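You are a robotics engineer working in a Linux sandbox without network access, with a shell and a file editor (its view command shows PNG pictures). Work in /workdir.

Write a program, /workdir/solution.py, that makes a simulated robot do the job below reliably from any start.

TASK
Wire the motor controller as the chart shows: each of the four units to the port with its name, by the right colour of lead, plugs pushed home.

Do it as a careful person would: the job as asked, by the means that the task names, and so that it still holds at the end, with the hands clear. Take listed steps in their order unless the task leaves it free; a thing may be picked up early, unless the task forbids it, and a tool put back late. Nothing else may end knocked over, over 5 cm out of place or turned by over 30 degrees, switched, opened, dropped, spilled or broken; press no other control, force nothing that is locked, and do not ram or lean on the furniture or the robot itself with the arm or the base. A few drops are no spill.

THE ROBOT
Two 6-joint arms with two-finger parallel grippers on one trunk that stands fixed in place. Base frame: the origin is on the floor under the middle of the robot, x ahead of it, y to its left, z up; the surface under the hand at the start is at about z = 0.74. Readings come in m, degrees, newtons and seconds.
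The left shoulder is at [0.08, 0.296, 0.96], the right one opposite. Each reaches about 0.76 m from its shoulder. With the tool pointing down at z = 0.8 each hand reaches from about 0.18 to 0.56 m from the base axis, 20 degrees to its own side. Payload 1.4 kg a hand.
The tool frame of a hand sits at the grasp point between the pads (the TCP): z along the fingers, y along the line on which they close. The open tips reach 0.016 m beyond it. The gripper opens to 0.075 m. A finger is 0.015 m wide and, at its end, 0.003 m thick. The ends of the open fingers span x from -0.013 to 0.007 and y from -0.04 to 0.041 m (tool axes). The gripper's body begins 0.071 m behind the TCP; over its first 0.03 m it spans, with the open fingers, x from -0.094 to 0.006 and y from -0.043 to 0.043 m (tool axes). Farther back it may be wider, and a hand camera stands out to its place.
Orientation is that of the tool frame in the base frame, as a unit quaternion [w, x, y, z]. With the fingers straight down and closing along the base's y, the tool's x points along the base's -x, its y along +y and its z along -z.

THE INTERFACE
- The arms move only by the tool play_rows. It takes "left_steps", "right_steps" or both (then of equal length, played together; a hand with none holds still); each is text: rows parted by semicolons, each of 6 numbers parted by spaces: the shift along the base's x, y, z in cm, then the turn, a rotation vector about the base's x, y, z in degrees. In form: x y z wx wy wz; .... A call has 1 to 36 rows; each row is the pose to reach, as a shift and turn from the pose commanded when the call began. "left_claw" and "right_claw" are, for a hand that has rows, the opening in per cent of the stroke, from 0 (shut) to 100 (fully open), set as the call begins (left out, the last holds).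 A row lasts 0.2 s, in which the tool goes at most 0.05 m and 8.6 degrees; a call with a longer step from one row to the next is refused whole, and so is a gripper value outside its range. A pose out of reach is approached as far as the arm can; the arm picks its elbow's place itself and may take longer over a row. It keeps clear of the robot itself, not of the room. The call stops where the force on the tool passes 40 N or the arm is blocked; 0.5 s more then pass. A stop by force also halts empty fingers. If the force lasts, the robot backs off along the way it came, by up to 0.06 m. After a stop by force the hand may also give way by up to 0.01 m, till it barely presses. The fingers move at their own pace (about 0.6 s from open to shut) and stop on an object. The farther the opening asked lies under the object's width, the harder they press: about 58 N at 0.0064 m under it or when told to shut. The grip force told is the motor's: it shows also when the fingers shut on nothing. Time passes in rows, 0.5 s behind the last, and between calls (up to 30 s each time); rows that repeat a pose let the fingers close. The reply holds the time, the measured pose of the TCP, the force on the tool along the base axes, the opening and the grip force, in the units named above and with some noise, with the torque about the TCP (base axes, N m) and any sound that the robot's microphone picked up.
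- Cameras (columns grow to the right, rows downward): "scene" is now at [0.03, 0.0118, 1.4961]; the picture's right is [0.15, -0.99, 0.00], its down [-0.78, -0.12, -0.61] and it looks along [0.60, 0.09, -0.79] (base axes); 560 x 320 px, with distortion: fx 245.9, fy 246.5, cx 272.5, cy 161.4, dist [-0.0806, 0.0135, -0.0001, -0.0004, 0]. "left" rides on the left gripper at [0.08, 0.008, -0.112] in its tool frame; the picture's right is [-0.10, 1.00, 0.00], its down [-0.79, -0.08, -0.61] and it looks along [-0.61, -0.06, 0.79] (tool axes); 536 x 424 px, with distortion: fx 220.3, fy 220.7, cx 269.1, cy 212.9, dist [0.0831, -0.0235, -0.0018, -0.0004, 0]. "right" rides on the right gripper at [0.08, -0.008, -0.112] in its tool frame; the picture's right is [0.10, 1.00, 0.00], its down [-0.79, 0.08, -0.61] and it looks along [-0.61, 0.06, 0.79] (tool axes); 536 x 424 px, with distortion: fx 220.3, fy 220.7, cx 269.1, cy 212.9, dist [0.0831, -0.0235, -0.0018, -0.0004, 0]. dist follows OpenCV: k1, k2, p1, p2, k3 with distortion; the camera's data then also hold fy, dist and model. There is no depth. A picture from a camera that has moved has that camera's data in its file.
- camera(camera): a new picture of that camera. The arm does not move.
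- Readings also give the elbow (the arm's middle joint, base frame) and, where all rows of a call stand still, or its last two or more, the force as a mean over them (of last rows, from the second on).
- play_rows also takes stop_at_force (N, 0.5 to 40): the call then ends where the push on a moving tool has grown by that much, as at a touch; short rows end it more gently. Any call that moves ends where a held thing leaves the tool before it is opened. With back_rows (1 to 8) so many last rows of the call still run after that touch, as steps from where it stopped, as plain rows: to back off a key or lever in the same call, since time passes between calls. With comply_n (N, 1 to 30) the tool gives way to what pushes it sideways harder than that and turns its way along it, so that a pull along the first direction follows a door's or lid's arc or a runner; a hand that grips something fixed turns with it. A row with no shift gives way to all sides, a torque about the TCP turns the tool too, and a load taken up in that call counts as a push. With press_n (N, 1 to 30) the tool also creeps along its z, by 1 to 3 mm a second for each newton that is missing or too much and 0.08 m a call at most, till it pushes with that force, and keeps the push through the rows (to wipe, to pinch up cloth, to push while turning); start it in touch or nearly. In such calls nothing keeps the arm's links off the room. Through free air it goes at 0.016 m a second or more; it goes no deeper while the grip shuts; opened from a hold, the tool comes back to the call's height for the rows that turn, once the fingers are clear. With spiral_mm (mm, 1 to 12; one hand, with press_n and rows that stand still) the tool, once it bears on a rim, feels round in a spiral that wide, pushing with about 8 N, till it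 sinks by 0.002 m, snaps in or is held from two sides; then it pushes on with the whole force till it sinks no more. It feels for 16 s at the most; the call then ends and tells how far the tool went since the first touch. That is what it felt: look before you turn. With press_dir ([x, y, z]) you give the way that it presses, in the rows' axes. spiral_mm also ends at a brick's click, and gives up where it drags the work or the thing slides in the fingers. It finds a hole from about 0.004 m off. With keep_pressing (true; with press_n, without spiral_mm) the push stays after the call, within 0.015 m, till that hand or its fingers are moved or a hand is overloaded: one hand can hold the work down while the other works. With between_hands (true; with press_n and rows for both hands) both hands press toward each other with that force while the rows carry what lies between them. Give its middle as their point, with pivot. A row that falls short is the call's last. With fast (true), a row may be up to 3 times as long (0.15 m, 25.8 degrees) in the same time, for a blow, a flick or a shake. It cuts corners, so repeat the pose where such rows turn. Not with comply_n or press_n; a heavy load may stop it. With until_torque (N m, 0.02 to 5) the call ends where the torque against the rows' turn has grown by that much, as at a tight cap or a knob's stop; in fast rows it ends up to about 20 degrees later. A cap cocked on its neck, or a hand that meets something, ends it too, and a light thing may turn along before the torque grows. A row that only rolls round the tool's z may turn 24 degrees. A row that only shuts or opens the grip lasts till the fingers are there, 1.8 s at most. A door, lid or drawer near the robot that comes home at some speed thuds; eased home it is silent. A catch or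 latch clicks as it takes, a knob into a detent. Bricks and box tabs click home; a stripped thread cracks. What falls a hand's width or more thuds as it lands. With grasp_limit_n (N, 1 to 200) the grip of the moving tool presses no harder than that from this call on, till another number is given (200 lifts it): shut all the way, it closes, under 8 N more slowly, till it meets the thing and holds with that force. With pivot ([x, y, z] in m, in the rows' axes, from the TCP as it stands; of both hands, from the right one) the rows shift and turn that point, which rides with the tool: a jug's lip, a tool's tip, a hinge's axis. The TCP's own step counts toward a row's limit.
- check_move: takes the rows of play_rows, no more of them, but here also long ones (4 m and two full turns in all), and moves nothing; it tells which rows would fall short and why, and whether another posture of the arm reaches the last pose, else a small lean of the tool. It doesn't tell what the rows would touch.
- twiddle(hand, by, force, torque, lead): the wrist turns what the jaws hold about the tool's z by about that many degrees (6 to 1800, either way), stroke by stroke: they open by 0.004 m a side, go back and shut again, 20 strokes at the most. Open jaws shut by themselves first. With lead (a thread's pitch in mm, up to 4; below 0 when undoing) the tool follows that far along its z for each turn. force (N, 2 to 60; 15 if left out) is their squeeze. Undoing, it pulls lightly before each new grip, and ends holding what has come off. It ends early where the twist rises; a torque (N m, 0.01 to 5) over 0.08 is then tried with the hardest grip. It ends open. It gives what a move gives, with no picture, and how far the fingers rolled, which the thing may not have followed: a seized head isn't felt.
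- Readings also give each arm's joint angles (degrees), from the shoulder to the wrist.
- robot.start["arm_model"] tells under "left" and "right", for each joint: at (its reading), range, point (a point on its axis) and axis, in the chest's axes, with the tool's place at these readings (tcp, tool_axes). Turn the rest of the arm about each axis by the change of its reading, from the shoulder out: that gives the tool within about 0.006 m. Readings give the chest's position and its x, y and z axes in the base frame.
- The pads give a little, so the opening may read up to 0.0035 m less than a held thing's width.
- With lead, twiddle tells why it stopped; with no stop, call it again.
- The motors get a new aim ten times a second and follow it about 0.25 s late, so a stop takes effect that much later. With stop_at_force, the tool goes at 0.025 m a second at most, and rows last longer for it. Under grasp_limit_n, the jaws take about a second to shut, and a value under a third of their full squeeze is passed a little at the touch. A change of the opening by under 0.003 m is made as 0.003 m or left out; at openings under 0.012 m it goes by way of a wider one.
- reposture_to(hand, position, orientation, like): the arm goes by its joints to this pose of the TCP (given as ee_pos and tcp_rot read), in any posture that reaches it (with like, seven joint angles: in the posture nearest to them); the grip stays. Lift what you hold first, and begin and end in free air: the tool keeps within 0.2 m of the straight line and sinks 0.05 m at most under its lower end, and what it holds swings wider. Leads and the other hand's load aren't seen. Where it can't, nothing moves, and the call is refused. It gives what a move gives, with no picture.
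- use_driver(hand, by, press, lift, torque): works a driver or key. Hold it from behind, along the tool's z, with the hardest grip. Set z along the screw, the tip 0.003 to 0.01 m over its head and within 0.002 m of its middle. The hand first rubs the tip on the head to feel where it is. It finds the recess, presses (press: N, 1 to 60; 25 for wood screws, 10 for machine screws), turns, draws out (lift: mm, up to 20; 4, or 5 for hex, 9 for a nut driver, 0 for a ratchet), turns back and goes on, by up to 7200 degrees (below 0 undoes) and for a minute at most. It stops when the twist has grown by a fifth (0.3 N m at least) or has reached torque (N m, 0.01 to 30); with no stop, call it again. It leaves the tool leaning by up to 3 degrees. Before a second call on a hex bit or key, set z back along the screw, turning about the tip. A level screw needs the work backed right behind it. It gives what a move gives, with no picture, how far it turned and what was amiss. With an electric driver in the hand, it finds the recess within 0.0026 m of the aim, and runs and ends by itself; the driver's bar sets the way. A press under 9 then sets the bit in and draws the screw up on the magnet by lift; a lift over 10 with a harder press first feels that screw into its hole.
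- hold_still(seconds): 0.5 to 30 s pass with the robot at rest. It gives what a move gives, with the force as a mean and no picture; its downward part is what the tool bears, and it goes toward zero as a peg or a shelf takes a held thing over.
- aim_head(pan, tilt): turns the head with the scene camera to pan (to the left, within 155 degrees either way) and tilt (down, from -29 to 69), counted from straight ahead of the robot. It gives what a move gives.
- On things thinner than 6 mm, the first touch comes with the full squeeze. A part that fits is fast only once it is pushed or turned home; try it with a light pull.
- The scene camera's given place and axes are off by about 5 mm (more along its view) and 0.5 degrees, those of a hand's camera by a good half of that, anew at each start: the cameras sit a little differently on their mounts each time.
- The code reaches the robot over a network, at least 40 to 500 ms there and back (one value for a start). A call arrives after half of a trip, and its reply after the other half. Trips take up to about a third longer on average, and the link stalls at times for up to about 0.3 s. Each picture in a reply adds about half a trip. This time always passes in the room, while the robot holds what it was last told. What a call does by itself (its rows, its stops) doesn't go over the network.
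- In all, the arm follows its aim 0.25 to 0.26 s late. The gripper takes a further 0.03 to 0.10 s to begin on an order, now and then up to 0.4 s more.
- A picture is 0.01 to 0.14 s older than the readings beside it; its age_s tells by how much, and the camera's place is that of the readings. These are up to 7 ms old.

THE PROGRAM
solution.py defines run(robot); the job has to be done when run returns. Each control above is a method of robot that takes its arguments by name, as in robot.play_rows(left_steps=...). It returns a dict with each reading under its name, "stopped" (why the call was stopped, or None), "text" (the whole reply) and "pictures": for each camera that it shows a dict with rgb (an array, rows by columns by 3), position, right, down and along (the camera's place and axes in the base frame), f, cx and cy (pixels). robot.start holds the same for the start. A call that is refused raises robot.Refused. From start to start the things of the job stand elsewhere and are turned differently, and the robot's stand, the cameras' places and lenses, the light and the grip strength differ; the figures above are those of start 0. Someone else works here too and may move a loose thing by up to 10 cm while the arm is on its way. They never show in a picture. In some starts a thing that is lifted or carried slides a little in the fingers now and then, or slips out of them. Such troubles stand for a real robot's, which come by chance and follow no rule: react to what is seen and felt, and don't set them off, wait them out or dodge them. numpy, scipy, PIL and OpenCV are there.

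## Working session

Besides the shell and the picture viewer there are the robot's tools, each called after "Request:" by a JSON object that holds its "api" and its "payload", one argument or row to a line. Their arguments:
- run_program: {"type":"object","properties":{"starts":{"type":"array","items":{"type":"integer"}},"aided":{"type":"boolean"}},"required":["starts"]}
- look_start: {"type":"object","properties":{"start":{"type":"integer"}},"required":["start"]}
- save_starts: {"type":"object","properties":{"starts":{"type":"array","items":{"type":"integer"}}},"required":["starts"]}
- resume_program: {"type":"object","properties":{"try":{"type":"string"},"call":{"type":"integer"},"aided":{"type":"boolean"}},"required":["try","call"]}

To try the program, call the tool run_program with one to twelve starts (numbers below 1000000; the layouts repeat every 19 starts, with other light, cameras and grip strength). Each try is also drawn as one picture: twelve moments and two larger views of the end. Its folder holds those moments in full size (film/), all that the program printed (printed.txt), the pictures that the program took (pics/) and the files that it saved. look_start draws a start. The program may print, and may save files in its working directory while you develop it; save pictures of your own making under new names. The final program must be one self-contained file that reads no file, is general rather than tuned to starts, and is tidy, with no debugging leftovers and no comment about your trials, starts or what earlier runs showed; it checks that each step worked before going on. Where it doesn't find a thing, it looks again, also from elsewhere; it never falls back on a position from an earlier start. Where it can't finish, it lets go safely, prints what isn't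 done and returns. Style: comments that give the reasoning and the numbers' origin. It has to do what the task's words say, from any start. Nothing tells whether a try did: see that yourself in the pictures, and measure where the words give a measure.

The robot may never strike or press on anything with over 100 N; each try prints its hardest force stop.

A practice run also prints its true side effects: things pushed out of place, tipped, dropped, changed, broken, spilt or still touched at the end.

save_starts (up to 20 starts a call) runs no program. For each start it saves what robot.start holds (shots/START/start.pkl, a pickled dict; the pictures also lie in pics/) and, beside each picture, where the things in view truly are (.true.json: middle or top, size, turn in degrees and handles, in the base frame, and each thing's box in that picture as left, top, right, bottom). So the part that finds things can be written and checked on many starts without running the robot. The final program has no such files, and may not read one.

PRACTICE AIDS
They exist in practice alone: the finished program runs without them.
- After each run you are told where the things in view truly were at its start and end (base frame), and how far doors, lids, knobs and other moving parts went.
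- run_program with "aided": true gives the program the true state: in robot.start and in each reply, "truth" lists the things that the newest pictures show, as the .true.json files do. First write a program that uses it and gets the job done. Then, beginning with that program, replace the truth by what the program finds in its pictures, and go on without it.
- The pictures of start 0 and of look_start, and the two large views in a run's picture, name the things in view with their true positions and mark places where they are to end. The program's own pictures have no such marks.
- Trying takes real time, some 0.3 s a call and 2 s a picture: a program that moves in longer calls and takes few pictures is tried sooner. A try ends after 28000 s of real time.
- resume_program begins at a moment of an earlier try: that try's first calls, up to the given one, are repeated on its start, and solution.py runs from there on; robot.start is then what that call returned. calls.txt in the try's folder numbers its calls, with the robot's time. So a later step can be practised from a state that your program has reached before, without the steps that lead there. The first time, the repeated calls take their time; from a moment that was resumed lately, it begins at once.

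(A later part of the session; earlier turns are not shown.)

```bash
cd /workdir && ls && ls dev src runs | head -100 && wc -l src/*.py && cat dev/build.py
```

```text
dev
pics
runs
shots
solution.py
src
start0
tmp
dev:
ba.py
base0.py
build.py
devtail.py
errfit.py
fits.py
inject.py
log.sh
mkres.py
mont.py
multi.py
resume.py
rings.py
sfm.py
show.py
sub.py
t_bench.py
t_cab.py
t_cab2.py
t_cal.py
t_e2.py
t_edge.py
t_fit.py
t_lay.py
t_mod.py
t_mod2.py
t_mod3.py
t_obs.py
t_obs2.py
t_pull.py
t_pull2.py
t_scene.py
t_seat.py
t_st.py
t_tap.py
t_tv.py
t_watch.py
tr.py
vis.py

runs:
002_start13
003_start0
004_start0
004_start2
004_start8
005_start0
006_start2
007_start0
008_start0
008_start2
008_start26
008_start3
008_start8
009_start0
010_start2
011_start2
012_start2
013_start2
014_start2
015_start2
016_start1
016_start2
016_start8
017_start0
017_start10
017_start11
017_start13
017_start16
017_start18
017_start3
017_start4
017_start5
017_start6
017_start7
017_start9
018_start10
019_start18
020_start12
020_start13
020_start14
020_start16
020_start18
020_start5
020_start7
020_start9
021_start12
022_start12
023_start5
024_start12
025_start5
026_start18
027_start1
027_start15
027_start17
027_start2
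027_start24
027_start28
027_start31
  169 src/a_geom.py
  289 src/b_vision.py
  198 src/c_arm.py
  156 src/d_plan.py
   77 src/d_push.py
  400 src/e_job.py
 1289 total
import sys,glob,re
# build.py [final|tailfile]  -> solution.py ; always also writes tmp/lib.py (importable, with DBG lines)
src=''.join(open(f).read() for f in sorted(glob.glob('/workdir/src/*.py')))
mode=sys.argv[1] if len(sys.argv)>1 else ''
dev=src+'\n'+open('/workdir/dev/devtail.py').read()
open('/workdir/tmp/lib.py','w').write(dev)
if mode=='final':
    out=''.join(l for l in src.splitlines(True) if '#DBG' not in l).rstrip()+'\n'
elif mode=='lib': sys.exit()
else:
    out=dev+(open(mode).read() if mode else '')
open('/workdir/solution.py','w').write(out); compile(out,'s','exec'); print(len(out.splitlines()),'lines')
```

```bash
cd /workdir && cat src/a_geom.py src/c_arm.py
```

```text
"""Wire four units to their ports on the motor controller, as the chart shows.

The head camera finds the row of boxes and reads the chart. As the hands lie some degrees from
where they are read, each arm then calibrates itself on the sockets' rings. Lead by lead, each plug
is taken from the table, stood upright, aimed with both hand cameras, felt into its socket and
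pushed till it snaps.

Lengths are in m and angles in degrees; a pose is a 4 x 4 matrix. Unless said otherwise, places are
in the bench frame: on the table under the middle of the four ports, x away from the robot, z up.
"""
from collections import Counter, namedtuple
from contextlib import suppress
from functools import lru_cache
from itertools import chain, permutations, product

import cv2
import numpy as np
from numpy.linalg import inv, norm
from scipy.optimize import least_squares
from scipy.spatial import cKDTree
from scipy.spatial.transform import Rotation

# ------------------------------------------------------------------------------------- the parts
# The boxes are screwed down as one rigid row. Its dimensions, and the plug's, were triangulated
# from hand camera pictures; where the row stands is found anew each time.
UNITS = ("LAMP", "KEYS", "WHEEL", "PEDAL")      # names from left to right, on bench and chart alike
PORTS = ("PEDAL", "LAMP", "WHEEL", "KEYS")
SOCKET_NAMES = [name + " unit" for name in UNITS] + [name + " port" for name in PORTS]
SOCKETS = np.array([(-.0058, .2990, .035), (-.0058, .1962, .030),
                    (-.0058, -.1890, .040), (-.0058, -.2884, .050),
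                    (0, .0776, .060), (0, .0259, .060), (0, -.0259, .060), (0, -.0776, .060)])
BOXES = np.array([[(-.045, .269, 0), (.065, .329, .035)],       # two opposite corners: LAMP
                  [(-.045, .157, 0), (.065, .235, .030)],       # KEYS
                  [(-.045, -.218, 0), (.065, -.160, .040)],     # WHEEL
                  [(-.045, -.320, 0), (.065, -.256, .050)],     # PEDAL
                  [(-.045, -.120, 0), (.065, .120, .060)]])     # controller
BOX_REDS = (1.1, .65, .25, .25, .3)             # their red channel, as a share of the table's
BLUE_BOX = UNITS.index("WHEEL")                 # nothing blue shows on it
FITTINGS = np.array([[(.015, .163, .030), (.060, .229, .036)],      # keys and display
                     [(.022, -.211, .040), (.066, -.167, .058)],    # wheel
                     [(.030, .285, .035), (.090, .385, .110)],      # lamp on its neck
                     [(.035, -.120, .060), (.065, .120, .068)]])    # cooling fins
TABS = np.array([[(-.067, y - .011, 0), (-.045, y + .011, .005)] for y in BOXES[:, :, 1].mean(1)])
SEATED = SOCKETS[:, None] + [(-.008, -.008, 0), (.008, .008, .05)]  # what a plugged-in plug fills
BACKDROP = np.array([(.15, -.6, 0), (.5, .6, .3)])                  # the chart stands in here
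TABLE_Z = .74                                   # in the base frame, as the task gives it
# A plug's body is a rounded square bar; its frame lies mid-body, with z toward the pin.
PLUG_RADIUS, PLUG_HALF, PIN_TIP = .007, .0133, .0233
CABLE_LENGTH = .49
HUES = {"red": 0, "yellow": 24, "green": 67, "blue": 110}       # OpenCV's scale, 0 to 180

X, Y, Z = np.eye(3)


class Trouble(Exception):
    """A step did not work out."""


# -------------------------------------------------------------------------------------- geometry
def frame(place=(0, 0, 0), turn=(0, 0, 0)):
    """The pose, or stack of poses, with this origin and rotation vector."""
    turn = np.radians(turn)
    pose = np.zeros(turn.shape[:-1] + (4, 4))
    pose[..., :3, :3] = Rotation.from_rotvec(turn).as_matrix()
    pose[..., :3, 3] = place
    pose[..., 3, 3] = 1
    return pose


def apply(pose, points):
    return np.asarray(points) @ pose[:3, :3].T + pose[:3, 3]


def unit(vector):
    return vector / norm(vector, axis=-1, keepdims=True)


def heading(vector):
    return np.degrees(np.arctan2(vector[1], vector[0]))


def angle(a, b):
    return np.degrees(np.arccos(np.clip(unit(a) @ unit(b), -1, 1)))


def gap(start, end):
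    """The shift and the turn that lead from one pose to another, as six numbers."""
    turn = Rotation.from_matrix(end[:3, :3] @ start[:3, :3].T).as_rotvec()
    return np.r_[end[:3, 3] - start[:3, 3], np.degrees(turn)]


def moved(pose, step):
    """The pose after a shift (three numbers), or after a shift and a turn (six)."""
    step = np.r_[step, 0, 0, 0]
    result = frame(turn=step[3:6]) @ pose
    result[:3, 3] = pose[:3, 3] + step[:3]
    return result


def tool_pose(place, yaw, lean, roll=0):
    """Fingers down, then leaning toward the heading yaw and, by roll, to the left of it."""
    return frame(place, yaw * Z) @ frame(turn=roll * X) @ frame(turn=(180 - lean) * Y)


def lying_plug(place, yaw):
    """A level plug whose pin points toward the heading yaw."""
    return frame(place, yaw * Z) @ frame(turn=90 * Y)


def grid(*axes):
    return np.stack(np.meshgrid(*axes, indexing="ij"), -1)


def corners(box, grow=0):
    return grid(*np.transpose([box[0] - grow, box[1] + grow])).reshape(-1, 3)


# ------------------------------------------------------------------------------------ kinematics
# Link lengths and joint ranges as in robot.start["arm_model"], without its fixed third joint.
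UPPER_ARM, FOREARM, WRIST, CRANK = .264, .2522, .074, 13.76
FLANGE_TO_TCP = np.array([.044, 0, .1666])
JOINT_LOW = np.array([-148, -88, 35, -88, 2, -118])     # 8 mm short of full stretch
JOINT_HIGH = np.array([173, 118, 175, 88, 178, 118])


def shoulder(side):
    return np.array([.06, .3 * side, .96])


def forward(side, joints):
    """TCP poses (base frame) for rows of joint angles, and the lever of the hand's weight about
    each joint."""
    links = (shoulder(side), .02 * X, UPPER_ARM * Z, FOREARM * Z, WRIST * Z, 0 * Z)
    axes = (-side * Z, Y, Y, Y, -side * X, -side * Z)
    pose, hinges = np.eye(4), []
    for link, axis, turn in zip(links, axes, (joints - (0, 0, CRANK, -CRANK, 90, 0)).T):
        pose = pose @ frame(link, np.outer(turn, axis))
        hinges.append((pose[:, :3, 3], pose[:, :3, :3] @ axis))
    weight_at = pose[:, :3, 3] + .05 * pose[:, :3, 2]
    levers = [np.cross(weight_at - point, axis)[:, 2] for point, axis in hinges]
    return pose @ frame(FLANGE_TO_TCP), np.transpose(levers)


def inverse(side, pose):
    """Joint angles for a TCP pose (base frame); out of reach, the elbow comes out stretched."""
    flange = apply(pose, -FLANGE_TO_TCP) - shoulder(side)
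    swing = np.arctan2(flange[1], flange[0])
    ahead = np.array([np.cos(swing), np.sin(swing), 0])
    tool_x, tool_y, tool_z = pose[:3, :3].T
    pitch = np.arctan2(tool_z @ ahead, tool_z[2]) % (2 * np.pi)
    aside = np.arcsin(np.clip(tool_z[1] * ahead[0] - tool_z[0] * ahead[1], -1, 1))
    out, up = flange @ ahead - .02 - WRIST * np.sin(pitch), flange[2] - WRIST * np.cos(pitch)
    cosine = (out ** 2 + up ** 2 - UPPER_ARM ** 2 - FOREARM ** 2) / (2 * UPPER_ARM * FOREARM)
    bend = np.arccos(np.clip(cosine, -1, 1))
    lift = np.arctan2(out, up) - np.arctan2(FOREARM * np.sin(bend),
                                            UPPER_ARM + FOREARM * np.cos(bend))
    elbow = bend + np.radians(CRANK)
    unrolled_x = ahead * np.cos(pitch) - Z * np.sin(pitch)
    roll = np.arctan2(unrolled_x @ tool_y, unrolled_x @ tool_x)
    return np.degrees([-side * swing, lift, elbow, pitch - lift - elbow,
                       np.pi / 2 + side * aside, side * roll])


def slopes(function, at, step=1e-3):
    """A function's value and its Jacobian, by differences."""
    value = function(at)
    return value, np.stack([(function(at + d) - value) / step for d in np.eye(len(at)) * step], -1)


# ------------------------------------------------------------------------------------------ arms
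# How an arm differs from its readings: the mean and spread of each error, as fitted to camera
# tours over the sockets. They only start the calibration, which finds each arm's own values.
ERROR_MEAN, ERROR_SPREAD = np.transpose([
    (0, 1), (0, .6), (0, .5), (0, 5), (.5, 1.5), (0, 3),        # the joints' zeros
    (1.2, 1), (.5, 1), (2.7, 1.5), (2, 1.5),                    # sag of joints 2 to 5, per m of lever
    (.22, .1), (.22, .1),                                       # play of joints 4 and 5
    (0, 15), (0, 10), (-10, 6), (0, .4), (-1.5, .5), (0, .5),   # the arm's foot: mm and degrees
    (0, 2), (0, 2), (0, 3), (0, .3), (0, .3), (0, .3)])         # the camera's mount, likewise
JITTER = np.array([.0005] * 3 + [.12] * 3)      # what that model leaves unexplained in one picture
STIFFNESS = np.array([400, 400, 300, 11, 11, 11])       # N m per radian, from deflection under load
STROKE = .075


class Link:
    """Passes calls on to the robot and keeps its latest readings and the sounds it heard."""

    def __init__(self, robot):
        self.robot, self.readings, self.sounds = robot, dict(robot.start), ""

    def call(self, control, **arguments):
        try:
            reply = getattr(self.robot, control)(**arguments)
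        except self.robot.Refused as refusal:
            raise Trouble(f"{control} was refused: {refusal}") from refusal
        self.readings.update(reply)
        self.sounds += str(reply.get("heard") or "")
        if reply["stopped"]:
            raise Trouble(reply["stopped"])
        return reply

    def view(self, camera):
        return View(self.call("camera", camera=camera)["pictures"][camera])

    def heard(self, sound):
        """How often the sound has been heard so far."""
        return self.sounds.count(sound)


class Arm:
    """One arm, steered in the bench frame through a model of its errors that each look refines."""

    def __init__(self, link, name):
        self.link, self.name, self.side = link, name, 1 if name == "left" else -1
        self.mount = inv(self.read_pose()) @ View(link.readings["pictures"][name]).pose
        self.base = np.eye(4)                   # the base in the bench frame, once that is found
        self.errors = np.zeros(len(ERROR_MEAN))         # in spreads from the mean
        self.doubt = np.eye(len(ERROR_MEAN))            # their covariance
        self.sightings = []
        self.opening = STROKE
        self.held = None                        # the pose of a plug in the fingers (tool frame)

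    def read(self, key):
        return self.link.readings[self.name + "_" + key]

    def read_pose(self):
        turn = Rotation.from_quat(np.roll(self.read("tcp_rot"), -1)).as_rotvec()
        return frame(self.read("ee_pos"), np.degrees(turn))

    def parts(self, errors):
        zeros, sag, play, foot, mount = np.split(ERROR_MEAN + ERROR_SPREAD * errors, (6, 10, 12, 18))
        pivot = shoulder(self.side)
        return (zeros, np.r_[0, sag, 0], np.r_[0, 0, 0, play, 0],
                self.base @ frame(pivot + foot[:3] / 1000, foot[3:]) @ frame(-pivot),
                self.mount @ frame(mount[:3] / 1000, mount[3:]))

    def model(self, joints, errors):
        """The true poses of the hand and of its camera for rows of joint readings."""
        zeros, sag, play, foot, mount = self.parts(errors)
        levers = forward(self.side, joints + zeros)[1]
        joints = joints + zeros + sag * levers + play * np.tanh(levers / .012)
        hands = foot @ forward(self.side, joints)[0]
        return hands, hands @ mount

    @property
    def pose(self):
        return self.model(inverse(self.side, self.read_pose())[None], self.errors)[0][0]

    def joints_for(self, poses):
        """Joint readings for some poses; the small sag and play are left to settle()."""
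        zeros, _, _, foot, _ = self.parts(self.errors)
        return np.array([inverse(self.side, pose) for pose in inv(foot) @ np.array(poses)]) - zeros

    def reaches(self, *poses, spare=3):
        """Whether some poses are in reach, both as they will be read and as they truly are."""
        true = [inverse(self.side, pose) for pose in inv(self.base) @ np.array(poses)]
        joints = np.r_[self.joints_for(poses), true]
        return np.all((joints > JOINT_LOW + spare) & (joints < JOINT_HIGH - spare))

    def bearing(self, place):
        return heading(place - apply(self.base, shoulder(self.side)))

    def look(self):
        """A picture with its true pose; the rings in it also improve the calibration."""
        view = self.link.view(self.name)
        joints = inverse(self.side, view.pose @ inv(self.mount))

        def camera(x):
            hands, cameras = self.model(joints[None], x[6:])
            return moved(hands[0], x[:6] * JITTER) @ inv(hands[0]) @ cameras[0]

        def ring_pixels(x):
            return view.project(SOCKETS, camera(x)).ravel()

        state = np.r_[np.zeros(6), self.errors]
        view.pose = camera(state)
        before = view.pose #DBG
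        expected, jacobian = slopes(ring_pixels, state)
        by_jitter, by_errors = jacobian[:, :6], jacobian[:, 6:]
        noise = .25 ** 2 * np.eye(len(expected)) + by_jitter @ by_jitter.T
        candidates = [(k, pixel) for k, socket in enumerate(SOCKETS)
                      if angle(view.pose[:3, 3] - socket, Z) < 78       # flatter, the hole is a line
                      and norm(view.pose[:3, 3] - socket) < .4          # farther, it is a dot
                      for pixel in ring_candidates(view, socket, .04 if self.sightings else .1)]
        view.rings = match_rings(candidates, expected,
                                 2 * noise + by_errors @ self.doubt @ by_errors.T)
        if len(view.rings) < (3 if len(self.sightings) < 3 else 1):     # at first, one may be chance
            view.rings = {}
        if view.rings:
            rows = [2 * socket + k for socket in view.rings for k in (0, 1)]
            pixels, whiten = np.zeros(len(expected)), np.zeros_like(noise)
            pixels[rows] = np.concatenate(list(view.rings.values()))
            whiten[np.ix_(rows, rows)] = inv(np.linalg.cholesky(noise[np.ix_(rows, rows)]))
            self.sightings.append((joints, pixels, whiten))
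            self.calibrate(view)
            miss = whiten @ (pixels - ring_pixels(np.r_[np.zeros(6), self.errors]))
            view.pose = camera(np.r_[(whiten @ by_jitter).T @ miss, self.errors])
        spy_view(self, view, before) #DBG
        return view

    def calibrate(self, view):
        """Fit the errors to all rings seen so far; the view only lends its lens."""
        joints, pixels, whiten = map(np.array, zip(*self.sightings))

        def misses(errors):
            miss = view.project(SOCKETS, self.model(joints, errors)[1]).reshape(pixels.shape) - pixels
            return np.r_[np.einsum("nij,nj->ni", whiten, miss).ravel(), errors]

        fit = least_squares(misses, self.errors, loss="soft_l1", f_scale=3, max_nfev=12, ftol=1e-4)
        self.errors, self.doubt = fit.x, inv(fit.jac.T @ fit.jac)

    def play(self, joints, opening=None):
        """Run through rows of joint angles, the first of which stands for the present command."""
        self.opening = self.opening if opening is None else opening
        poses = forward(self.side, np.asarray(joints))[0]
        for first in range(0, len(poses) - 1, 36):
            rows = [gap(poses[first], pose) * (100, 100, 100, 1, 1, 1)
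                    for pose in poses[first + 1:first + 37]]
            steps = "; ".join(" ".join(f"{value:.3f}" for value in row) for row in rows)
            self.link.call("play_rows", **{self.name + "_steps": steps,
                                           self.name + "_claw": 100 * self.opening / STROKE})

    def route(self, start, end, step=.035):
        """Poses one row apart: in a straight line, or by the joints where that leaves the reach."""
        whole = gap(start, end)
        count = int(max(norm(whole[:3]) / step, norm(whole[3:]) / 7)) + 1
        poses = [moved(start, share * whole) for share in np.linspace(0, 1, count + 1)]
        if self.reaches(*poses, spare=0):
            return poses
        zeros, _, _, foot, _ = self.parts(self.errors)
        first, last = self.joints_for([start, end]) + zeros
        count = int(np.abs(last - first) @ (3, 3, 2, 1.2, 1.2, 1.2) / 9) + 1    # inner joints count most
        return list(foot @ forward(self.side, np.linspace(first, last, count + 1))[0])

    def go(self, goal, step=.035, opening=None):
        if not self.reaches(goal, spare=0):
            raise Trouble(f"out of the {self.name} arm's reach")
        self.play(self.joints_for(self.route(self.pose, goal, step) + [goal]), opening)

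    def settle(self, goal, within, step=.01):
        """Go, and correct by the readings what the joints' friction leaves."""
        for _ in range(5):
            self.go(goal, step)
            if norm(gap(self.pose, goal)[:3]) < within:
                return

    def back_off(self, distance):
        """Draw back along the fingers, as far as the arm reaches."""
        for share in (1, .6, .3):
            if self.reaches(backed(self.pose, share * distance), spare=0):
                return self.go(backed(self.pose, share * distance), .012)

    def grip(self, opening):
        """Set the fingers, wait for them (0.6 s and up to 0.5 s of delay) and tell their width."""
        self.play(self.joints_for([self.pose] * 5), opening)
        return self.read("grip_width")

    def pressing(self, pose, force):
        """The joint command that holds this pose against an upward force.

        The wrist is forty times softer than the elbow, so a command straight down would only tip
        the hand. Here each joint is led by just as much as the force will push it back.
        """
        joints = self.joints_for([pose])[0]
        rise = slopes(lambda q: forward(self.side, q[None])[0][0, 2, 3], joints)[1]
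        return joints - np.degrees(np.degrees(rise) * force / STIFFNESS)
```

```bash
cd /workdir && cat src/b_vision.py
```

```text
# ---------------------------------------------------------------------------------------- vision
class View:
    """A white-balanced picture with its camera's lens and pose."""

    def __init__(self, picture):
        rgb = np.asarray(picture["rgb"], np.float32)
        high, low = rgb.max(2), rgb.min(2)
        pale = rgb[(low > .6 * high) & (high > 60) & (high < 250)]      # table, wall and paper
        cast = pale.sum(0) + 1
        self.rgb = np.minimum(rgb / cast, 255 / cast.max()) * cast.mean()   # glare stays white
        self.grey = self.rgb.mean(2)
        self.lens = np.array([[picture["f"], 0, picture["cx"]],
                              [0, picture["fy"], picture["cy"]], [0, 0, 1]], float)
        self.distortion = np.array(picture["dist"], float)
        axes = Rotation.from_matrix(np.transpose([picture[k] for k in ("right", "down", "along")]))
        self.pose = frame(picture["position"], np.degrees(axes.as_rotvec()))
        self.rings = {}                                                 # socket number: pixel

    def project(self, points, pose=None):
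        pose = self.pose if pose is None else pose
        seen = (points - pose[..., None, :3, 3]) @ pose[..., :3, :3]
        x, y = np.moveaxis(seen[..., :2] / np.maximum(seen[..., 2:], 1e-3), -1, 0)
        k1, k2, p1, p2, k3 = self.distortion
        r = np.minimum(x * x + y * y, 3.2)              # the polynomial folds back farther out
        gain = 1 + r * (k1 + r * (k2 + r * k3)) + 2 * np.clip(p1 * y + p2 * x, -.1, .1)
        bent = np.stack([x * gain + p2 * r, y * gain + p1 * r], -1)
        return bent * self.lens.diagonal()[:2] + self.lens[:2, 2]

    def ray(self, pixel):
        flat = cv2.undistortPoints(np.reshape(pixel, (1, 1, 2)), self.lens, self.distortion)
        return unit(self.pose[:3, :3] @ np.r_[flat.ravel(), 1])

    def shows(self, pixels, border=4):
        size = np.array(self.grey.shape[::-1])
        return np.all((pixels > border) & (pixels < size - 1 - border), -1)

    def sample(self, image, points):
        """What an image of this view holds at a 2-D array of points in space."""
        return read_pixels(image, self.project(points))

    def paint(self, image, points, value):
        """Fill the outline of a convex body."""
        outline = np.clip(self.project(points), -2000, 2000).astype(np.float32)
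        cv2.fillConvexPoly(image, np.int32(cv2.convexHull(outline) * 16), value, shift=4)

    def purity(self, colour):
        """The colour's saturation, which hardly depends on light and shade."""
        return chroma(self.rgb, colour) / (self.rgb.max(2) + 15)    # 15 grey levels mute dark grain


def chroma(rgb, colour):
    """How much of the colour each pixel holds; at an edge it goes with the share covered."""
    hue = cv2.cvtColor(rgb, cv2.COLOR_RGB2HSV)[..., 0] / 2
    off = np.abs((hue - HUES[colour] + 90) % 180 - 90)
    width = 11 if colour in ("red", "yellow") else 20       # these two are only 24 apart
    return np.ptp(rgb, axis=2) * np.clip((width - off) / 4, 0, 1)


def read_pixels(image, pixels):
    return cv2.remap(image, np.clip(pixels, -9, 9999).astype(np.float32), None, cv2.INTER_CUBIC)


def find_bench(view):
    """The bench frame in the base frame, and how well a drawing of the boxes matches there."""
    cell, level = .003, TABLE_Z + .04
    xs, ys = np.arange(-.12, .065, cell), np.arange(-.37, .37, cell)
    wide_xs, wide_ys = np.arange(.2, .85, cell), np.arange(-.7, .7, cell)
    bench, score = frame((.5, 0, TABLE_Z)), -1
    yaw = 0
    for turns in (np.arange(-24, 25, 4), np.arange(-3, 3.1, .5)):
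        drawing = np.ones_like(view.grey)
        for box, red in zip(BOXES, BOX_REDS):
            view.paint(drawing, apply(bench, corners(box)), .6 * red)   # the sides lie in shade
            view.paint(drawing, apply(bench, corners(box)[1::2]), red)
        pattern = view.sample(drawing, apply(bench, grid(xs, ys, level - TABLE_Z)[:, :, 0]))
        matches = []
        for turn in yaw + turns:
            plane = apply(frame(turn=turn * Z), grid(wide_xs, wide_ys, level)[:, :, 0])
            fit = cv2.matchTemplate(view.sample(view.rgb[..., 0], plane), pattern,
                                    cv2.TM_CCOEFF_NORMED)
            matches.append((fit.max(), turn, *np.unravel_index(fit.argmax(), fit.shape)))
        score, yaw, i, j = max(matches)
        bench = frame(turn=yaw * Z) @ frame((wide_xs[i] - xs[0], wide_ys[j] - ys[0], TABLE_Z))
    return bench, score


def read_chart(view):
    """For each colour the two sockets that its line on the chart joins, or None if unclear.

    The lines leave the four units, and enter the four ports, as upright stubs at even spacing.
    Each way to give the four names a colour is scored by how well both rows of stubs fit it.
    """
    cell = .004                                         # on an upright plane behind the boxes
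    plane = grid(.22, np.arange(.4, -.4, -cell), np.arange(0, .25, cell))[0].swapaxes(0, 1)
    stubs = {}
    for colour in HUES:
        lines = view.sample(chroma(view.rgb, colour), plane)
        thin = cv2.morphologyEx(lines, cv2.MORPH_TOPHAT, np.ones((1, 7)))
        upright = cv2.erode(cv2.dilate(thin, np.ones((1, 4))), np.ones((5, 1)))
        stubs[colour] = np.minimum(upright / max(.6 * upright.max(), 15), 1)

    def row_fit(colours, pitches):
        return max(sum(np.roll(stubs[colour], (round(k * pitch * slope), -round(k * pitch)), (0, 1))
                       for k, colour in enumerate(colours)).max()
                   for pitch in pitches / cell for slope in np.arange(-.32, .33, .08))

    # On that plane the units are about 98 mm apart and the ports 66 mm.
    spread = np.linspace(.85, 1.15, 7)
    scores = sorted((row_fit(order, .098 * spread)
                     + row_fit([order[UNITS.index(name)] for name in PORTS], .066 * spread), order)
                    for order in permutations(HUES))
    (second, _), (best, order) = scores[-2:]
    DBG['chart'] = (round(best, 1), round(second, 1), order); say('chart', DBG['chart']) #DBG
    if best < 5 or best < second + 1:                   # of 8 stubs
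        return None
    return {colour: (k, len(UNITS) + PORTS.index(UNITS[k])) for k, colour in enumerate(order)}


def ring_candidates(view, socket, reach):
    """Pixels near a socket's expected place that look like a dark hole in a bright ring."""
    cell = .0005
    offsets = np.arange(-reach, reach, cell)
    patch = view.sample(view.grey, socket + grid(offsets, offsets, 0)[:, :, 0])
    radius = np.hypot(*np.mgrid[-13:14, -13:14]) * cell
    disc = np.float32(radius < .0062)                   # well inside the 18 mm ring
    pattern = np.clip((radius - .002) / .0017, 0, 1)    # the hole and its chamfer
    pattern = (pattern - np.average(pattern, weights=disc)) * disc
    total, squares, match = (cv2.filter2D(image, -1, kernel) for image, kernel in
                             ((patch, disc), (patch ** 2, disc), (patch, pattern / norm(pattern))))
    score = match / np.sqrt(np.maximum(squares - total ** 2 / disc.sum(), 0) + disc.sum() * 5 ** 2)
    peaks = (score == cv2.dilate(score, np.ones((9, 9)))) & (score > .72)
    found = []
    for i, j in np.argwhere(peaks[14:-14, 14:-14]) + 14:
        fine = [(a - c) / (a - 2 * b + c - 1e-9) / 2
                for a, b, c in (score[i - 1:i + 2, j], score[i, j - 1:j + 2])]
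        pixel = view.project(socket + np.r_[offsets[[i, j]] + cell * np.array(fine), 0])[0]
        if view.shows(pixel, 10):
            found.append(pixel)
    return found


def match_rings(candidates, expected, covariance):
    """The largest set of (socket, pixel) pairs that one error of the camera's pose explains.

    The ports look alike and an uncalibrated arm can be off by their pitch, so each pair is tried
    as a seed and grown by the pair that agrees best with those taken before.
    """
    def surprise(pairs):
        rows = [2 * socket + k for socket in pairs for k in (0, 1)]
        miss = np.concatenate(list(pairs.values())) - expected[rows]
        return miss @ np.linalg.solve(covariance[np.ix_(rows, rows)], miss)

    def merit(pairs):
        return 16 * len(pairs) - surprise(pairs) if pairs else 0        # 16: four sigma a ring

    best = {}
    for seed in candidates:
        pairs, grown = None, dict([seed])
        while grown is not pairs:
            pairs = grown
            grown = max([pairs] + [{**pairs, socket: pixel} for socket, pixel in candidates
                                   if socket not in pairs], key=merit)
        best = max(best, pairs, key=merit)
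    return best


def outline_points(view, plug):
    """Points of the body (plug's frame) that lie on its outline, and the outline's normals."""
    turns = np.linspace(0, 2 * np.pi, 40, endpoint=False)
    rim = np.c_[np.cos(turns), np.sin(turns), 0 * turns]
    rim *= PLUG_RADIUS / norm(rim, 3.6, axis=1, keepdims=True)      # corners rounded by 4 mm
    along_rim = np.roll(rim, -1, 0) - np.roll(rim, 1, 0)
    eye = apply(inv(plug), view.pose[:3, 3])
    aside = np.cross(unit((rim - eye) * (1, 1, 0)), eye)[:, 2]
    spots = [(rim[k] + z * Z, .001 * Z)
             for k in (aside.argmin(), aside.argmax()) for z in np.linspace(-.0115, .0115, 12)]
    aside = np.abs(aside) / np.abs(aside).max()
    for end in (-1, 1):
        in_view = end * eye[2] > PLUG_HALF              # then the far rim makes the outline
        cone = in_view and end < 0                      # which the cone hides in the middle
        part = ((rim @ eye < 0) == in_view) & (aside >= .6 * cone) & (aside < (.92 if cone else .75))
        spots += zip(rim[part] + end * PLUG_HALF * Z, along_rim[part])
    points, tangents = map(np.array, zip(*spots))
    pixels = view.project(apply(plug, points))
    normals = unit(view.project(apply(plug, points + tangents)) - pixels)[:, ::-1] * (1, -1)
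    outward = np.sum(normals * (pixels - view.project(plug[:3, 3])), 1, keepdims=True)
    return points, normals * np.sign(outward)


def fit_plug(views, colour, guess, doubt, hidden=None):
    """Fit the body's outline to the colour's edges in some views.

    doubt is the guess's uncertainty in its own axes: three shifts (mm) and two turns. hidden tells
    which points a view cannot see. Returns the pose and, for each view, the share of the outline
    that was found.
    """
    def posed(x):
        return guess @ frame(x[:3] / 1000, (x[3], x[4], 0))

    def misses(x):
        return [np.sum((view.project(apply(posed(x), points)) - edges) * normals, 1)
                for view, points, normals, edges, _ in found]

    def residuals(x, soft):
        """Neighbouring edge points share their errors, so each counts as good to 0.6 pixels only,
        and strays count ever less (Cauchy's loss)."""
        miss = np.concatenate(misses(x)) / .6
        return np.r_[np.sign(miss) * soft * np.sqrt(np.log1p((miss / soft) ** 2)), x / doubt]

    # Shade moves the chroma's edge inward and blur the purity's outward: take their mean.
    images = [cv2.GaussianBlur(np.sqrt(chroma(view.rgb, colour) * view.purity(colour)), (0, 0), .7)
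              for view in views]
    x = np.zeros(5)
    for reach in (8, 6, 4, 3, 2):                       # pixels to either side of the outline
        steps = np.arange(-reach, reach + .01, .1)
        found = []
        for view, image in zip(views, images):
            points, normals = outline_points(view, posed(x))
            places = apply(posed(x), points)
            across = view.project(places)[:, None] + normals[:, None] * steps[:, None]
            inner, outer = (read_pixels(image, across + way * normals[:, None]) for way in (-1, 1))
            drop = inner - outer
            edges = across[np.arange(len(drop)), drop.argmax(1)]
            shown = view.shows(edges) & (~hidden(view, places) if hidden else True)
            keep = shown & (drop.max(1) > max(.5, .3 * np.median(drop.max(1))))
            found.append((view, points[keep], normals[keep], edges[keep], max(shown.sum(), 10)))
        x = least_squares(residuals, x, args=(reach / 2,), max_nfev=15).x
    DBG['fit'] = found, misses(x) #DBG
    return posed(x), [np.sum(np.abs(m) < 1) / f[-1] for m, f in zip(misses(x), found)]


def open_table(view, image, seated, level=0):
    """The image without what the boxes and seated plugs hide of a surface at that height."""
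    image = image.copy()
    for box in (*BOXES, *FITTINGS[:2], *SEATED[list(seated)]):
        if box[1, 2] > level:
            view.paint(image, np.maximum(corners(box, .003), (-9, -9, level)), 0)
    return image


def find_plugs(view, colour, seated=()):
    """Poses of the plugs of this colour that lie on the table or on a box, the clearest first."""
    cell, area = .001, np.array([(-.32, -.62, 0), (.11, .62, 0)])
    purity, found = view.purity(colour), []
    disc = cv2.getStructuringElement(cv2.MORPH_ELLIPSE, (9, 9))     # fits a plug but no cable
    for low, high in (area, *(np.delete(BOXES, BLUE_BOX, 0) if colour == "blue" else BOXES)):
        plane = grid(np.arange(low[0], high[0], cell), np.arange(low[1], high[1], cell),
                     high[2] + PLUG_RADIUS)[:, :, 0]
        top = cv2.blur(view.sample(open_table(view, purity, seated, high[2]), plane), (3, 3))
        thick = cv2.morphologyEx(top, cv2.MORPH_OPEN, disc, borderValue=0)
        count, labels = cv2.connectedComponents(np.uint8(thick > .3))
        for label in range(1, count):
            blob = (labels == label) & (thick > .6 * thick[labels == label].max())
            if not 150 < blob.sum() < 1100:                         # a plug covers 430 square mm
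                continue
            middle = plane[blob].mean(0)
            axis = np.linalg.svd(plane[blob] - middle, full_matrices=False)[2][0]
            # The cable leaves by a black cone, the darker of the two ends.
            beyond = np.outer((.018, .020, .022, .024), axis)
            ahead, behind = view.sample(view.grey, middle + np.stack([beyond, -beyond])).mean(1)
            plug = lying_plug(middle, heading(axis if ahead > behind else -axis))
            # Against a dark box a loop of cable can look as thick as a plug, so those come last.
            found.append((thick[blob].mean() * min(blob.sum(), 100 if high[2] else 400), plug))
    return [plug for _, plug in sorted(found, key=lambda item: -item[0])]


def find_cable(view, colour, seated):
    """Points, 2 mm apart, where a lead of this colour lies on the table.

    From the head a cable is about a pixel wide and only tints the table, so it is told from the
    table's colour around it. The nearer the camera, the purer its own colour has to be as well.
    """
    plane = grid(np.arange(-.29, .11, .002), np.arange(-.59, .59, .002), .003)[:, :, 0]
    top = cv2.blur(view.sample(view.rgb, plane), (3, 3)).clip(0, 255)
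    table = np.float32(cv2.medianBlur(np.uint8(top), 21))
    tint = chroma((top + 30) / (table + 30), colour)
    purity = cv2.blur(view.sample(open_table(view, view.purity(colour), seated), plane), (3, 3))
    return plane[(tint > np.maximum(.6 * cv2.dilate(tint, np.ones((7, 7))), .06))
                 & (purity > .2 - .4 * np.minimum(norm(plane - view.pose[:3, 3], axis=2), .45))]


def plug_evidence(view, colour, socket):
    """How much of a plug of this colour shows on a socket, from 0 to about 0.8."""
    across = unit(np.cross(SOCKETS[socket] - view.pose[:3, 3], Z))
    steps = grid(np.arange(-.014, .0141, .002), np.arange(-.004, .032, .002))
    patch = view.sample(view.purity(colour), SOCKETS[socket] + steps @ [across, Z])
    return cv2.blur(patch, (11, 6), borderType=cv2.BORDER_CONSTANT).max()   # the body's size
```

```bash
cd /workdir && cat src/d_plan.py src/d_push.py
```

```text
# -------------------------------------------------------------------------------------- planning
# A finger is a wedge (tool frame): its face toward the camera runs along z, its back slopes away
# at 49 degrees, and it thickens from 3 mm at the tip to 30 mm at the root.
TIP = np.array([-.003, 0, .016])
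SLIM = .026                                     # an opening that leaves 6 mm beside a plug
Grasp = namedtuple("Grasp", "arm pose opening purpose")     # to "plug" in, "move" or "pull" out


@lru_cache
def hand_points(opening):
    """Points on the fingers, the gripper's body, the wrist and the camera (tool frame)."""
    points = [TIP + share * (root - TIP) + (tip_x * (1 - share), y, 0)
              for share in np.linspace(0, 1, 14) ** 1.4
              for tip_x, root in ((0, (-.079, 0, -.049)), (.003, (-.04, 0, -.06)),
                                  (.006, (.005, 0, -.069)))
              for y in np.outer((-1, 1), opening / 2 + np.array([0, .003 + .027 * share])).ravel()]
    bodies = (grid(np.linspace(-.094, .006, 5), np.linspace(-.046, .046, 5), (-.071, -.101)),
              grid((-.084, -.044, -.004), (-.04, 0, .04), (-.14, -.17, -.2)),
              grid((.04, .07, .105), (-.03, 0, .03), (-.098, -.14)))
    return np.vstack([points] + [body.reshape(-1, 3) for body in bodies])


def in_fingers(hand, points, narrow, wide):
    """Which points the fingers cover, 1 mm to spare, on their way between two openings."""
    x, y, z = np.moveaxis(apply(inv(hand), points), -1, 0)
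    back = TIP[2] + .001 - z
    return ((back > 0) & (back < .09) & (x < .005) & (x > TIP[0] - 1.17 * back)
            & (np.abs(y) >= narrow / 2) & (np.abs(y) < wide / 2 + .003 + .33 * back))


class Obstacles:
    """The boxes with all that stands on them, some loose plugs and some points of cable."""

    def __init__(self, seated, plugs=(), cables=(), more=()):
        boxes = (*BOXES, *FITTINGS, *TABS, BACKDROP, *SEATED[list(seated)], *np.array(more))
        self.frames = inv([frame(box.mean(0)) for box in boxes] + list(plugs))
        self.halves = np.array([(box[1] - box[0]) / 2 for box in boxes]
                               + [(PLUG_RADIUS, PLUG_RADIUS, PIN_TIP)] * len(plugs))
        self.cables = np.vstack([np.zeros((0, 3)), *cables])

    def distance(self, points):
        local = points @ self.frames[:, :3, :3].swapaxes(1, 2) + self.frames[:, None, :3, 3]
        beyond = np.abs(local) - self.halves[:, None]
        return (norm(np.maximum(beyond, 0), axis=2) + np.minimum(beyond.max(2), 0)).min()

    def clearance(self, poses, opening):
        return self.distance(np.vstack([apply(pose, hand_points(opening)) for pose in poses]))


def backed(pose, distance):
    return pose @ frame(-distance * Z)


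def lifted(pose, height):
    return moved(pose, max(height - pose[2, 3], 0) * Z)


def grasp_pose(place, floor, yaw, lean, roll, opening):
    """The hand astride a place, with its lower fingertip down at the height floor."""
    pose = tool_pose(place, yaw, lean, roll) @ frame(-TIP)
    across = np.cross(pose[:3, 1], frame(turn=yaw * Z)[:3, 0])
    lowest = apply(pose, hand_points(opening))[:, 2].min()
    return moved(pose, across * (floor - lowest) / across[2])


def usable(grasp, obstacles, room):
    """Whether the hand can come and go along its fingers, with so much room."""
    way = [backed(grasp.pose, distance) for distance in (0, .012, .025, .04, .06)]
    return grasp.arm.reaches(way[0], way[-1]) and obstacles.clearance(way, grasp.opening) > room


def snagged(grasp, obstacles):
    """How many points of other leads' cables lie where the fingers close."""
    return in_fingers(grasp.pose, obstacles.cables, 0, grasp.opening).sum()


def alike(first, second):
    """Whether one look serves both grasps."""
    change = gap(first.pose, second.pose)
    return first.arm is second.arm and norm(change[:3]) < .02 and norm(change[3:]) < 25


def ready_grasps(arms, plug):
    """Grasps from which a plug on the table can be stood up, the best first.

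    The fingers come from the cable's side and make about 58 degrees with the plug. At 49 their
    backs would lie on the table; past 62 the camera would touch it at the low sockets. The pads
    square the plug as they close, so they may start a little askew or rolled.
    """
    options = sorted(product((0, -10, 10), (0, -8, 8, -15, 15), (0, 3)),
                     key=lambda option: np.abs(option) @ (1, 1, 2))
    for arm, (askew, roll, steeper) in product(arms, options):
        opening = SLIM + .003 * bool(askew)
        pose = grasp_pose(plug[:3, 3], 0, heading(-plug[:3, 2]) + askew, 58 + steeper - 90, roll,
                          opening)
        yield Grasp(arm, pose, opening, "plug")


def moving_grasps(arms, plug):
    """Grasps from above, only to lay a plug down elsewhere, the best first."""
    floor = plug[2, 3] - PLUG_RADIUS + .002             # higher up the pads ride off the round edges
    options = sorted(product((0, -12, 12), (0, -15, 15, -30, 30), (0, -.007, .007)),
                     key=lambda option: np.abs(option) @ (2, 1, 3000))
    for (roll, lean, along), arm, flip in product(options, arms, (180, 0)):
        pose = grasp_pose(apply(plug, along * Z), floor - .0015 * bool(roll),
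                          heading(plug[:3, 2]) + flip, lean, roll, .022)
        yield Grasp(arm, pose, .022, "move")


def cable_grasps(arms, plug, cable):
    """Pinches on the cable, from next to its plug outward."""
    distances = norm(cable - plug[:3, 3], axis=1)
    pieces = {}
    for distance in np.arange(.04, .2, .012):
        band = cable[np.abs(distances - distance) < .002]
        if len(band):
            piece = cable[norm(cable - band[band[:, 0].argmin()], axis=1) < .014]
            _, spread, axes = np.linalg.svd(piece - piece.mean(0), full_matrices=False)
            if len(piece) > 15 and spread[0] > 2 * spread[1]:           # one plain strand
                pieces[distance] = piece.mean(0), heading(axes[0])
    options = sorted(product(pieces, (0, -12, 12, -20, 20), (0, -15, 15, -30, 30)),
                     key=lambda option: np.abs(option) @ (1000, 3, 1))
    for (distance, roll, lean), arm, flip in product(options, arms, (0, 180)):
        place, yaw = pieces[distance]
        yield Grasp(arm, grasp_pose(place, -.001, yaw + flip, lean, roll, .015), .015, "pull")


def upright(held, socket, yaw, offset, tilt=(0, 0)):
    """The hand's pose that stands a held plug on its pin, at an offset (mm: ahead, left, up) from
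    a socket, and with a tilt about the first two of these axes."""
    hand = tool_pose((0, 0, 0), 0, angle(held[:3, 2], Z))
    hand = frame(turn=np.degrees(np.cross((hand @ held)[:3, 2], -Z))) @ hand
    hand = moved(hand, -apply(hand @ held, PIN_TIP * Z))
    return frame(SOCKETS[socket], yaw * Z) @ frame(np.array(offset) / 1000, (*tilt, 0)) @ hand


def watching_pose(arm, place, worker):
    """Where the free hand's camera sees a place from as far to the worker's side as it can."""
    busy = cKDTree(apply(worker, hand_points(SLIM)))
    options = sorted(product((85, 75, 65, 55, 45), (.18, .21, .24, .27, .3, .34, .38)),
                     key=lambda option: option[1] / np.sin(np.radians(option[0])) ** 2)
    for aside, distance in options:
        around = frame(turn=(heading(worker[:3, 2]) - arm.side * aside) * Z)
        eye = place + apply(around, (-distance, 0, .15))
        for lean, swivel in product((35, 45), (0, 15, 30)):
            hand = tool_pose(eye, arm.bearing(eye) - arm.side * swivel, lean)
            hand = hand @ frame(-arm.mount[:3, 3])
            x, y, z = apply(inv(hand @ arm.mount), place)
            points = apply(hand, hand_points(0))
            if (abs(x) < .7 * z and -.8 * z < y < -.22 * z      # the fingers hide the lower half
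                    and arm.reaches(hand) and busy.query(points)[0].min() > .045
                    and points[:, 0].max() < BACKDROP[0, 0]):
                return hand
    raise Trouble(f"the {arm.name} camera cannot watch the socket")


# ------------------------------------------------------------------------------------- inserting
class Insertion:
    """The moves of a held plug at its socket; a push lasts from one of them to the next.

    A row is (mm ahead, mm to the left, mm deep, newtons, two tilts). The pin is 10 mm long; rows
    that go deeper make up for what the joints bend past their readings.
    """

    def __init__(self, arm, socket, yaw):
        self.arm, self.held, self.socket, self.yaw = arm, arm.held, socket, yaw
        self.snaps = arm.link.heard("snap")
        self.aim, self.row = np.zeros(2), np.zeros(6)

    @property
    def snapped(self):
        return self.arm.link.heard("snap") > self.snaps

    def hand(self, ahead, left, depth, tilt=(0, 0)):
        return upright(self.held, self.socket, self.yaw, (*(self.aim + (ahead, left)), -depth), tilt)

    def off(self): return mm(apply(frame(turn=-self.yaw * Z), apply(self.arm.pose @ self.arm.held, PIN_TIP * Z) - SOCKETS[self.socket])) #DBG
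    def play(self, rows):
        self.arm.play([self.arm.pressing(self.hand(*row[:3], row[4:]), row[3])
                       for row in (self.row, *rows)])
        self.row = rows[-1]

    def ramp(self, depth, force, count):
        """Change evenly, over so many rows, to a straight push, and stay for one more."""
        rows = np.linspace(self.row, (0, 0, depth, force, 0, 0), count + 1)
        self.play([*rows[1:], rows[-1]])

    def rock(self, tilt):
        """Lean the plug once all round, which frees a pin that binds."""
        self.play([(*self.row[:4], tilt * np.sin(turn), tilt * np.cos(turn))
                   for turn in np.radians(np.arange(0, 361, 45))])

    def shed_cables(self, obstacles):
        """Circle with the pin skimming the ring. A cable that lies there, or that the plug has
        carried down under its shoulder, is left outside and will not be pinched."""
        poses = [max((self.hand(r * np.cos(turn), r * np.sin(turn), 0) for r in (11, 9, 7, 5, 0)),
                     key=lambda pose: min(obstacles.clearance([pose], 2 * PLUG_RADIUS), .002))
                 for turn in np.radians(np.arange(0, 391, 30))]
        self.arm.settle(self.hand(0, 0, -1.5), .0015)
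        self.arm.play(self.arm.joints_for([self.arm.pose] + poses))

    def feel(self, aim):
        """Friction holds a resting pin on the hole's chamfer, but a sliding one creeps down it: so
        circle inward three times under a light push, and rock."""
        self.aim, self.row = np.array(aim), (0, 0, -1, 0, 0, 0)
        self.arm.settle(self.hand(*self.row[:3]), .0008)
        self.above = self.off() #DBG
        self.ramp(4, 3, 3)
        spiral = zip(np.r_[np.linspace(4, 1.5, 18), 0], np.radians(60 * np.arange(1, 20)))
        self.play([(-r * np.sin(turn), r * np.cos(turn), 5.5, 5, 0, 0) for r, turn in spiral])
        self.rock(2)
        self.ramp(7.5, 8, 1)

    def lift(self):
        self.ramp(2, 0, 3)
        self.ramp(-1, 0, 1)

    def drive_home(self):
        """Push ever harder, up to the 25 N that a plug may take, and at last rock it. The catch
        snaps a millimetre before the end, so a firm push follows it."""
        for force, tilt in ((13, 0), (17, 0), (20, 0), (23, 0), (25, 0), (23, 3), (23, 5)):
            self.ramp(7 + .4 * force, force, 2)
            if tilt and not self.snapped:
                self.rock(tilt)
            if self.snapped:
                self.ramp(16, 21, 2)
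                break
        say('  PUSH', '%d%s' % (force, 'r' * bool(tilt)), self.off(), np.round(self.arm.read('ft_force'))) #DBG
        self.ramp(10, 1, 6)                     # ease off, or the hand would jump when it opens
        if not self.snapped:
            raise Trouble(f"the plug does not snap into the {SOCKET_NAMES[self.socket]}")
```

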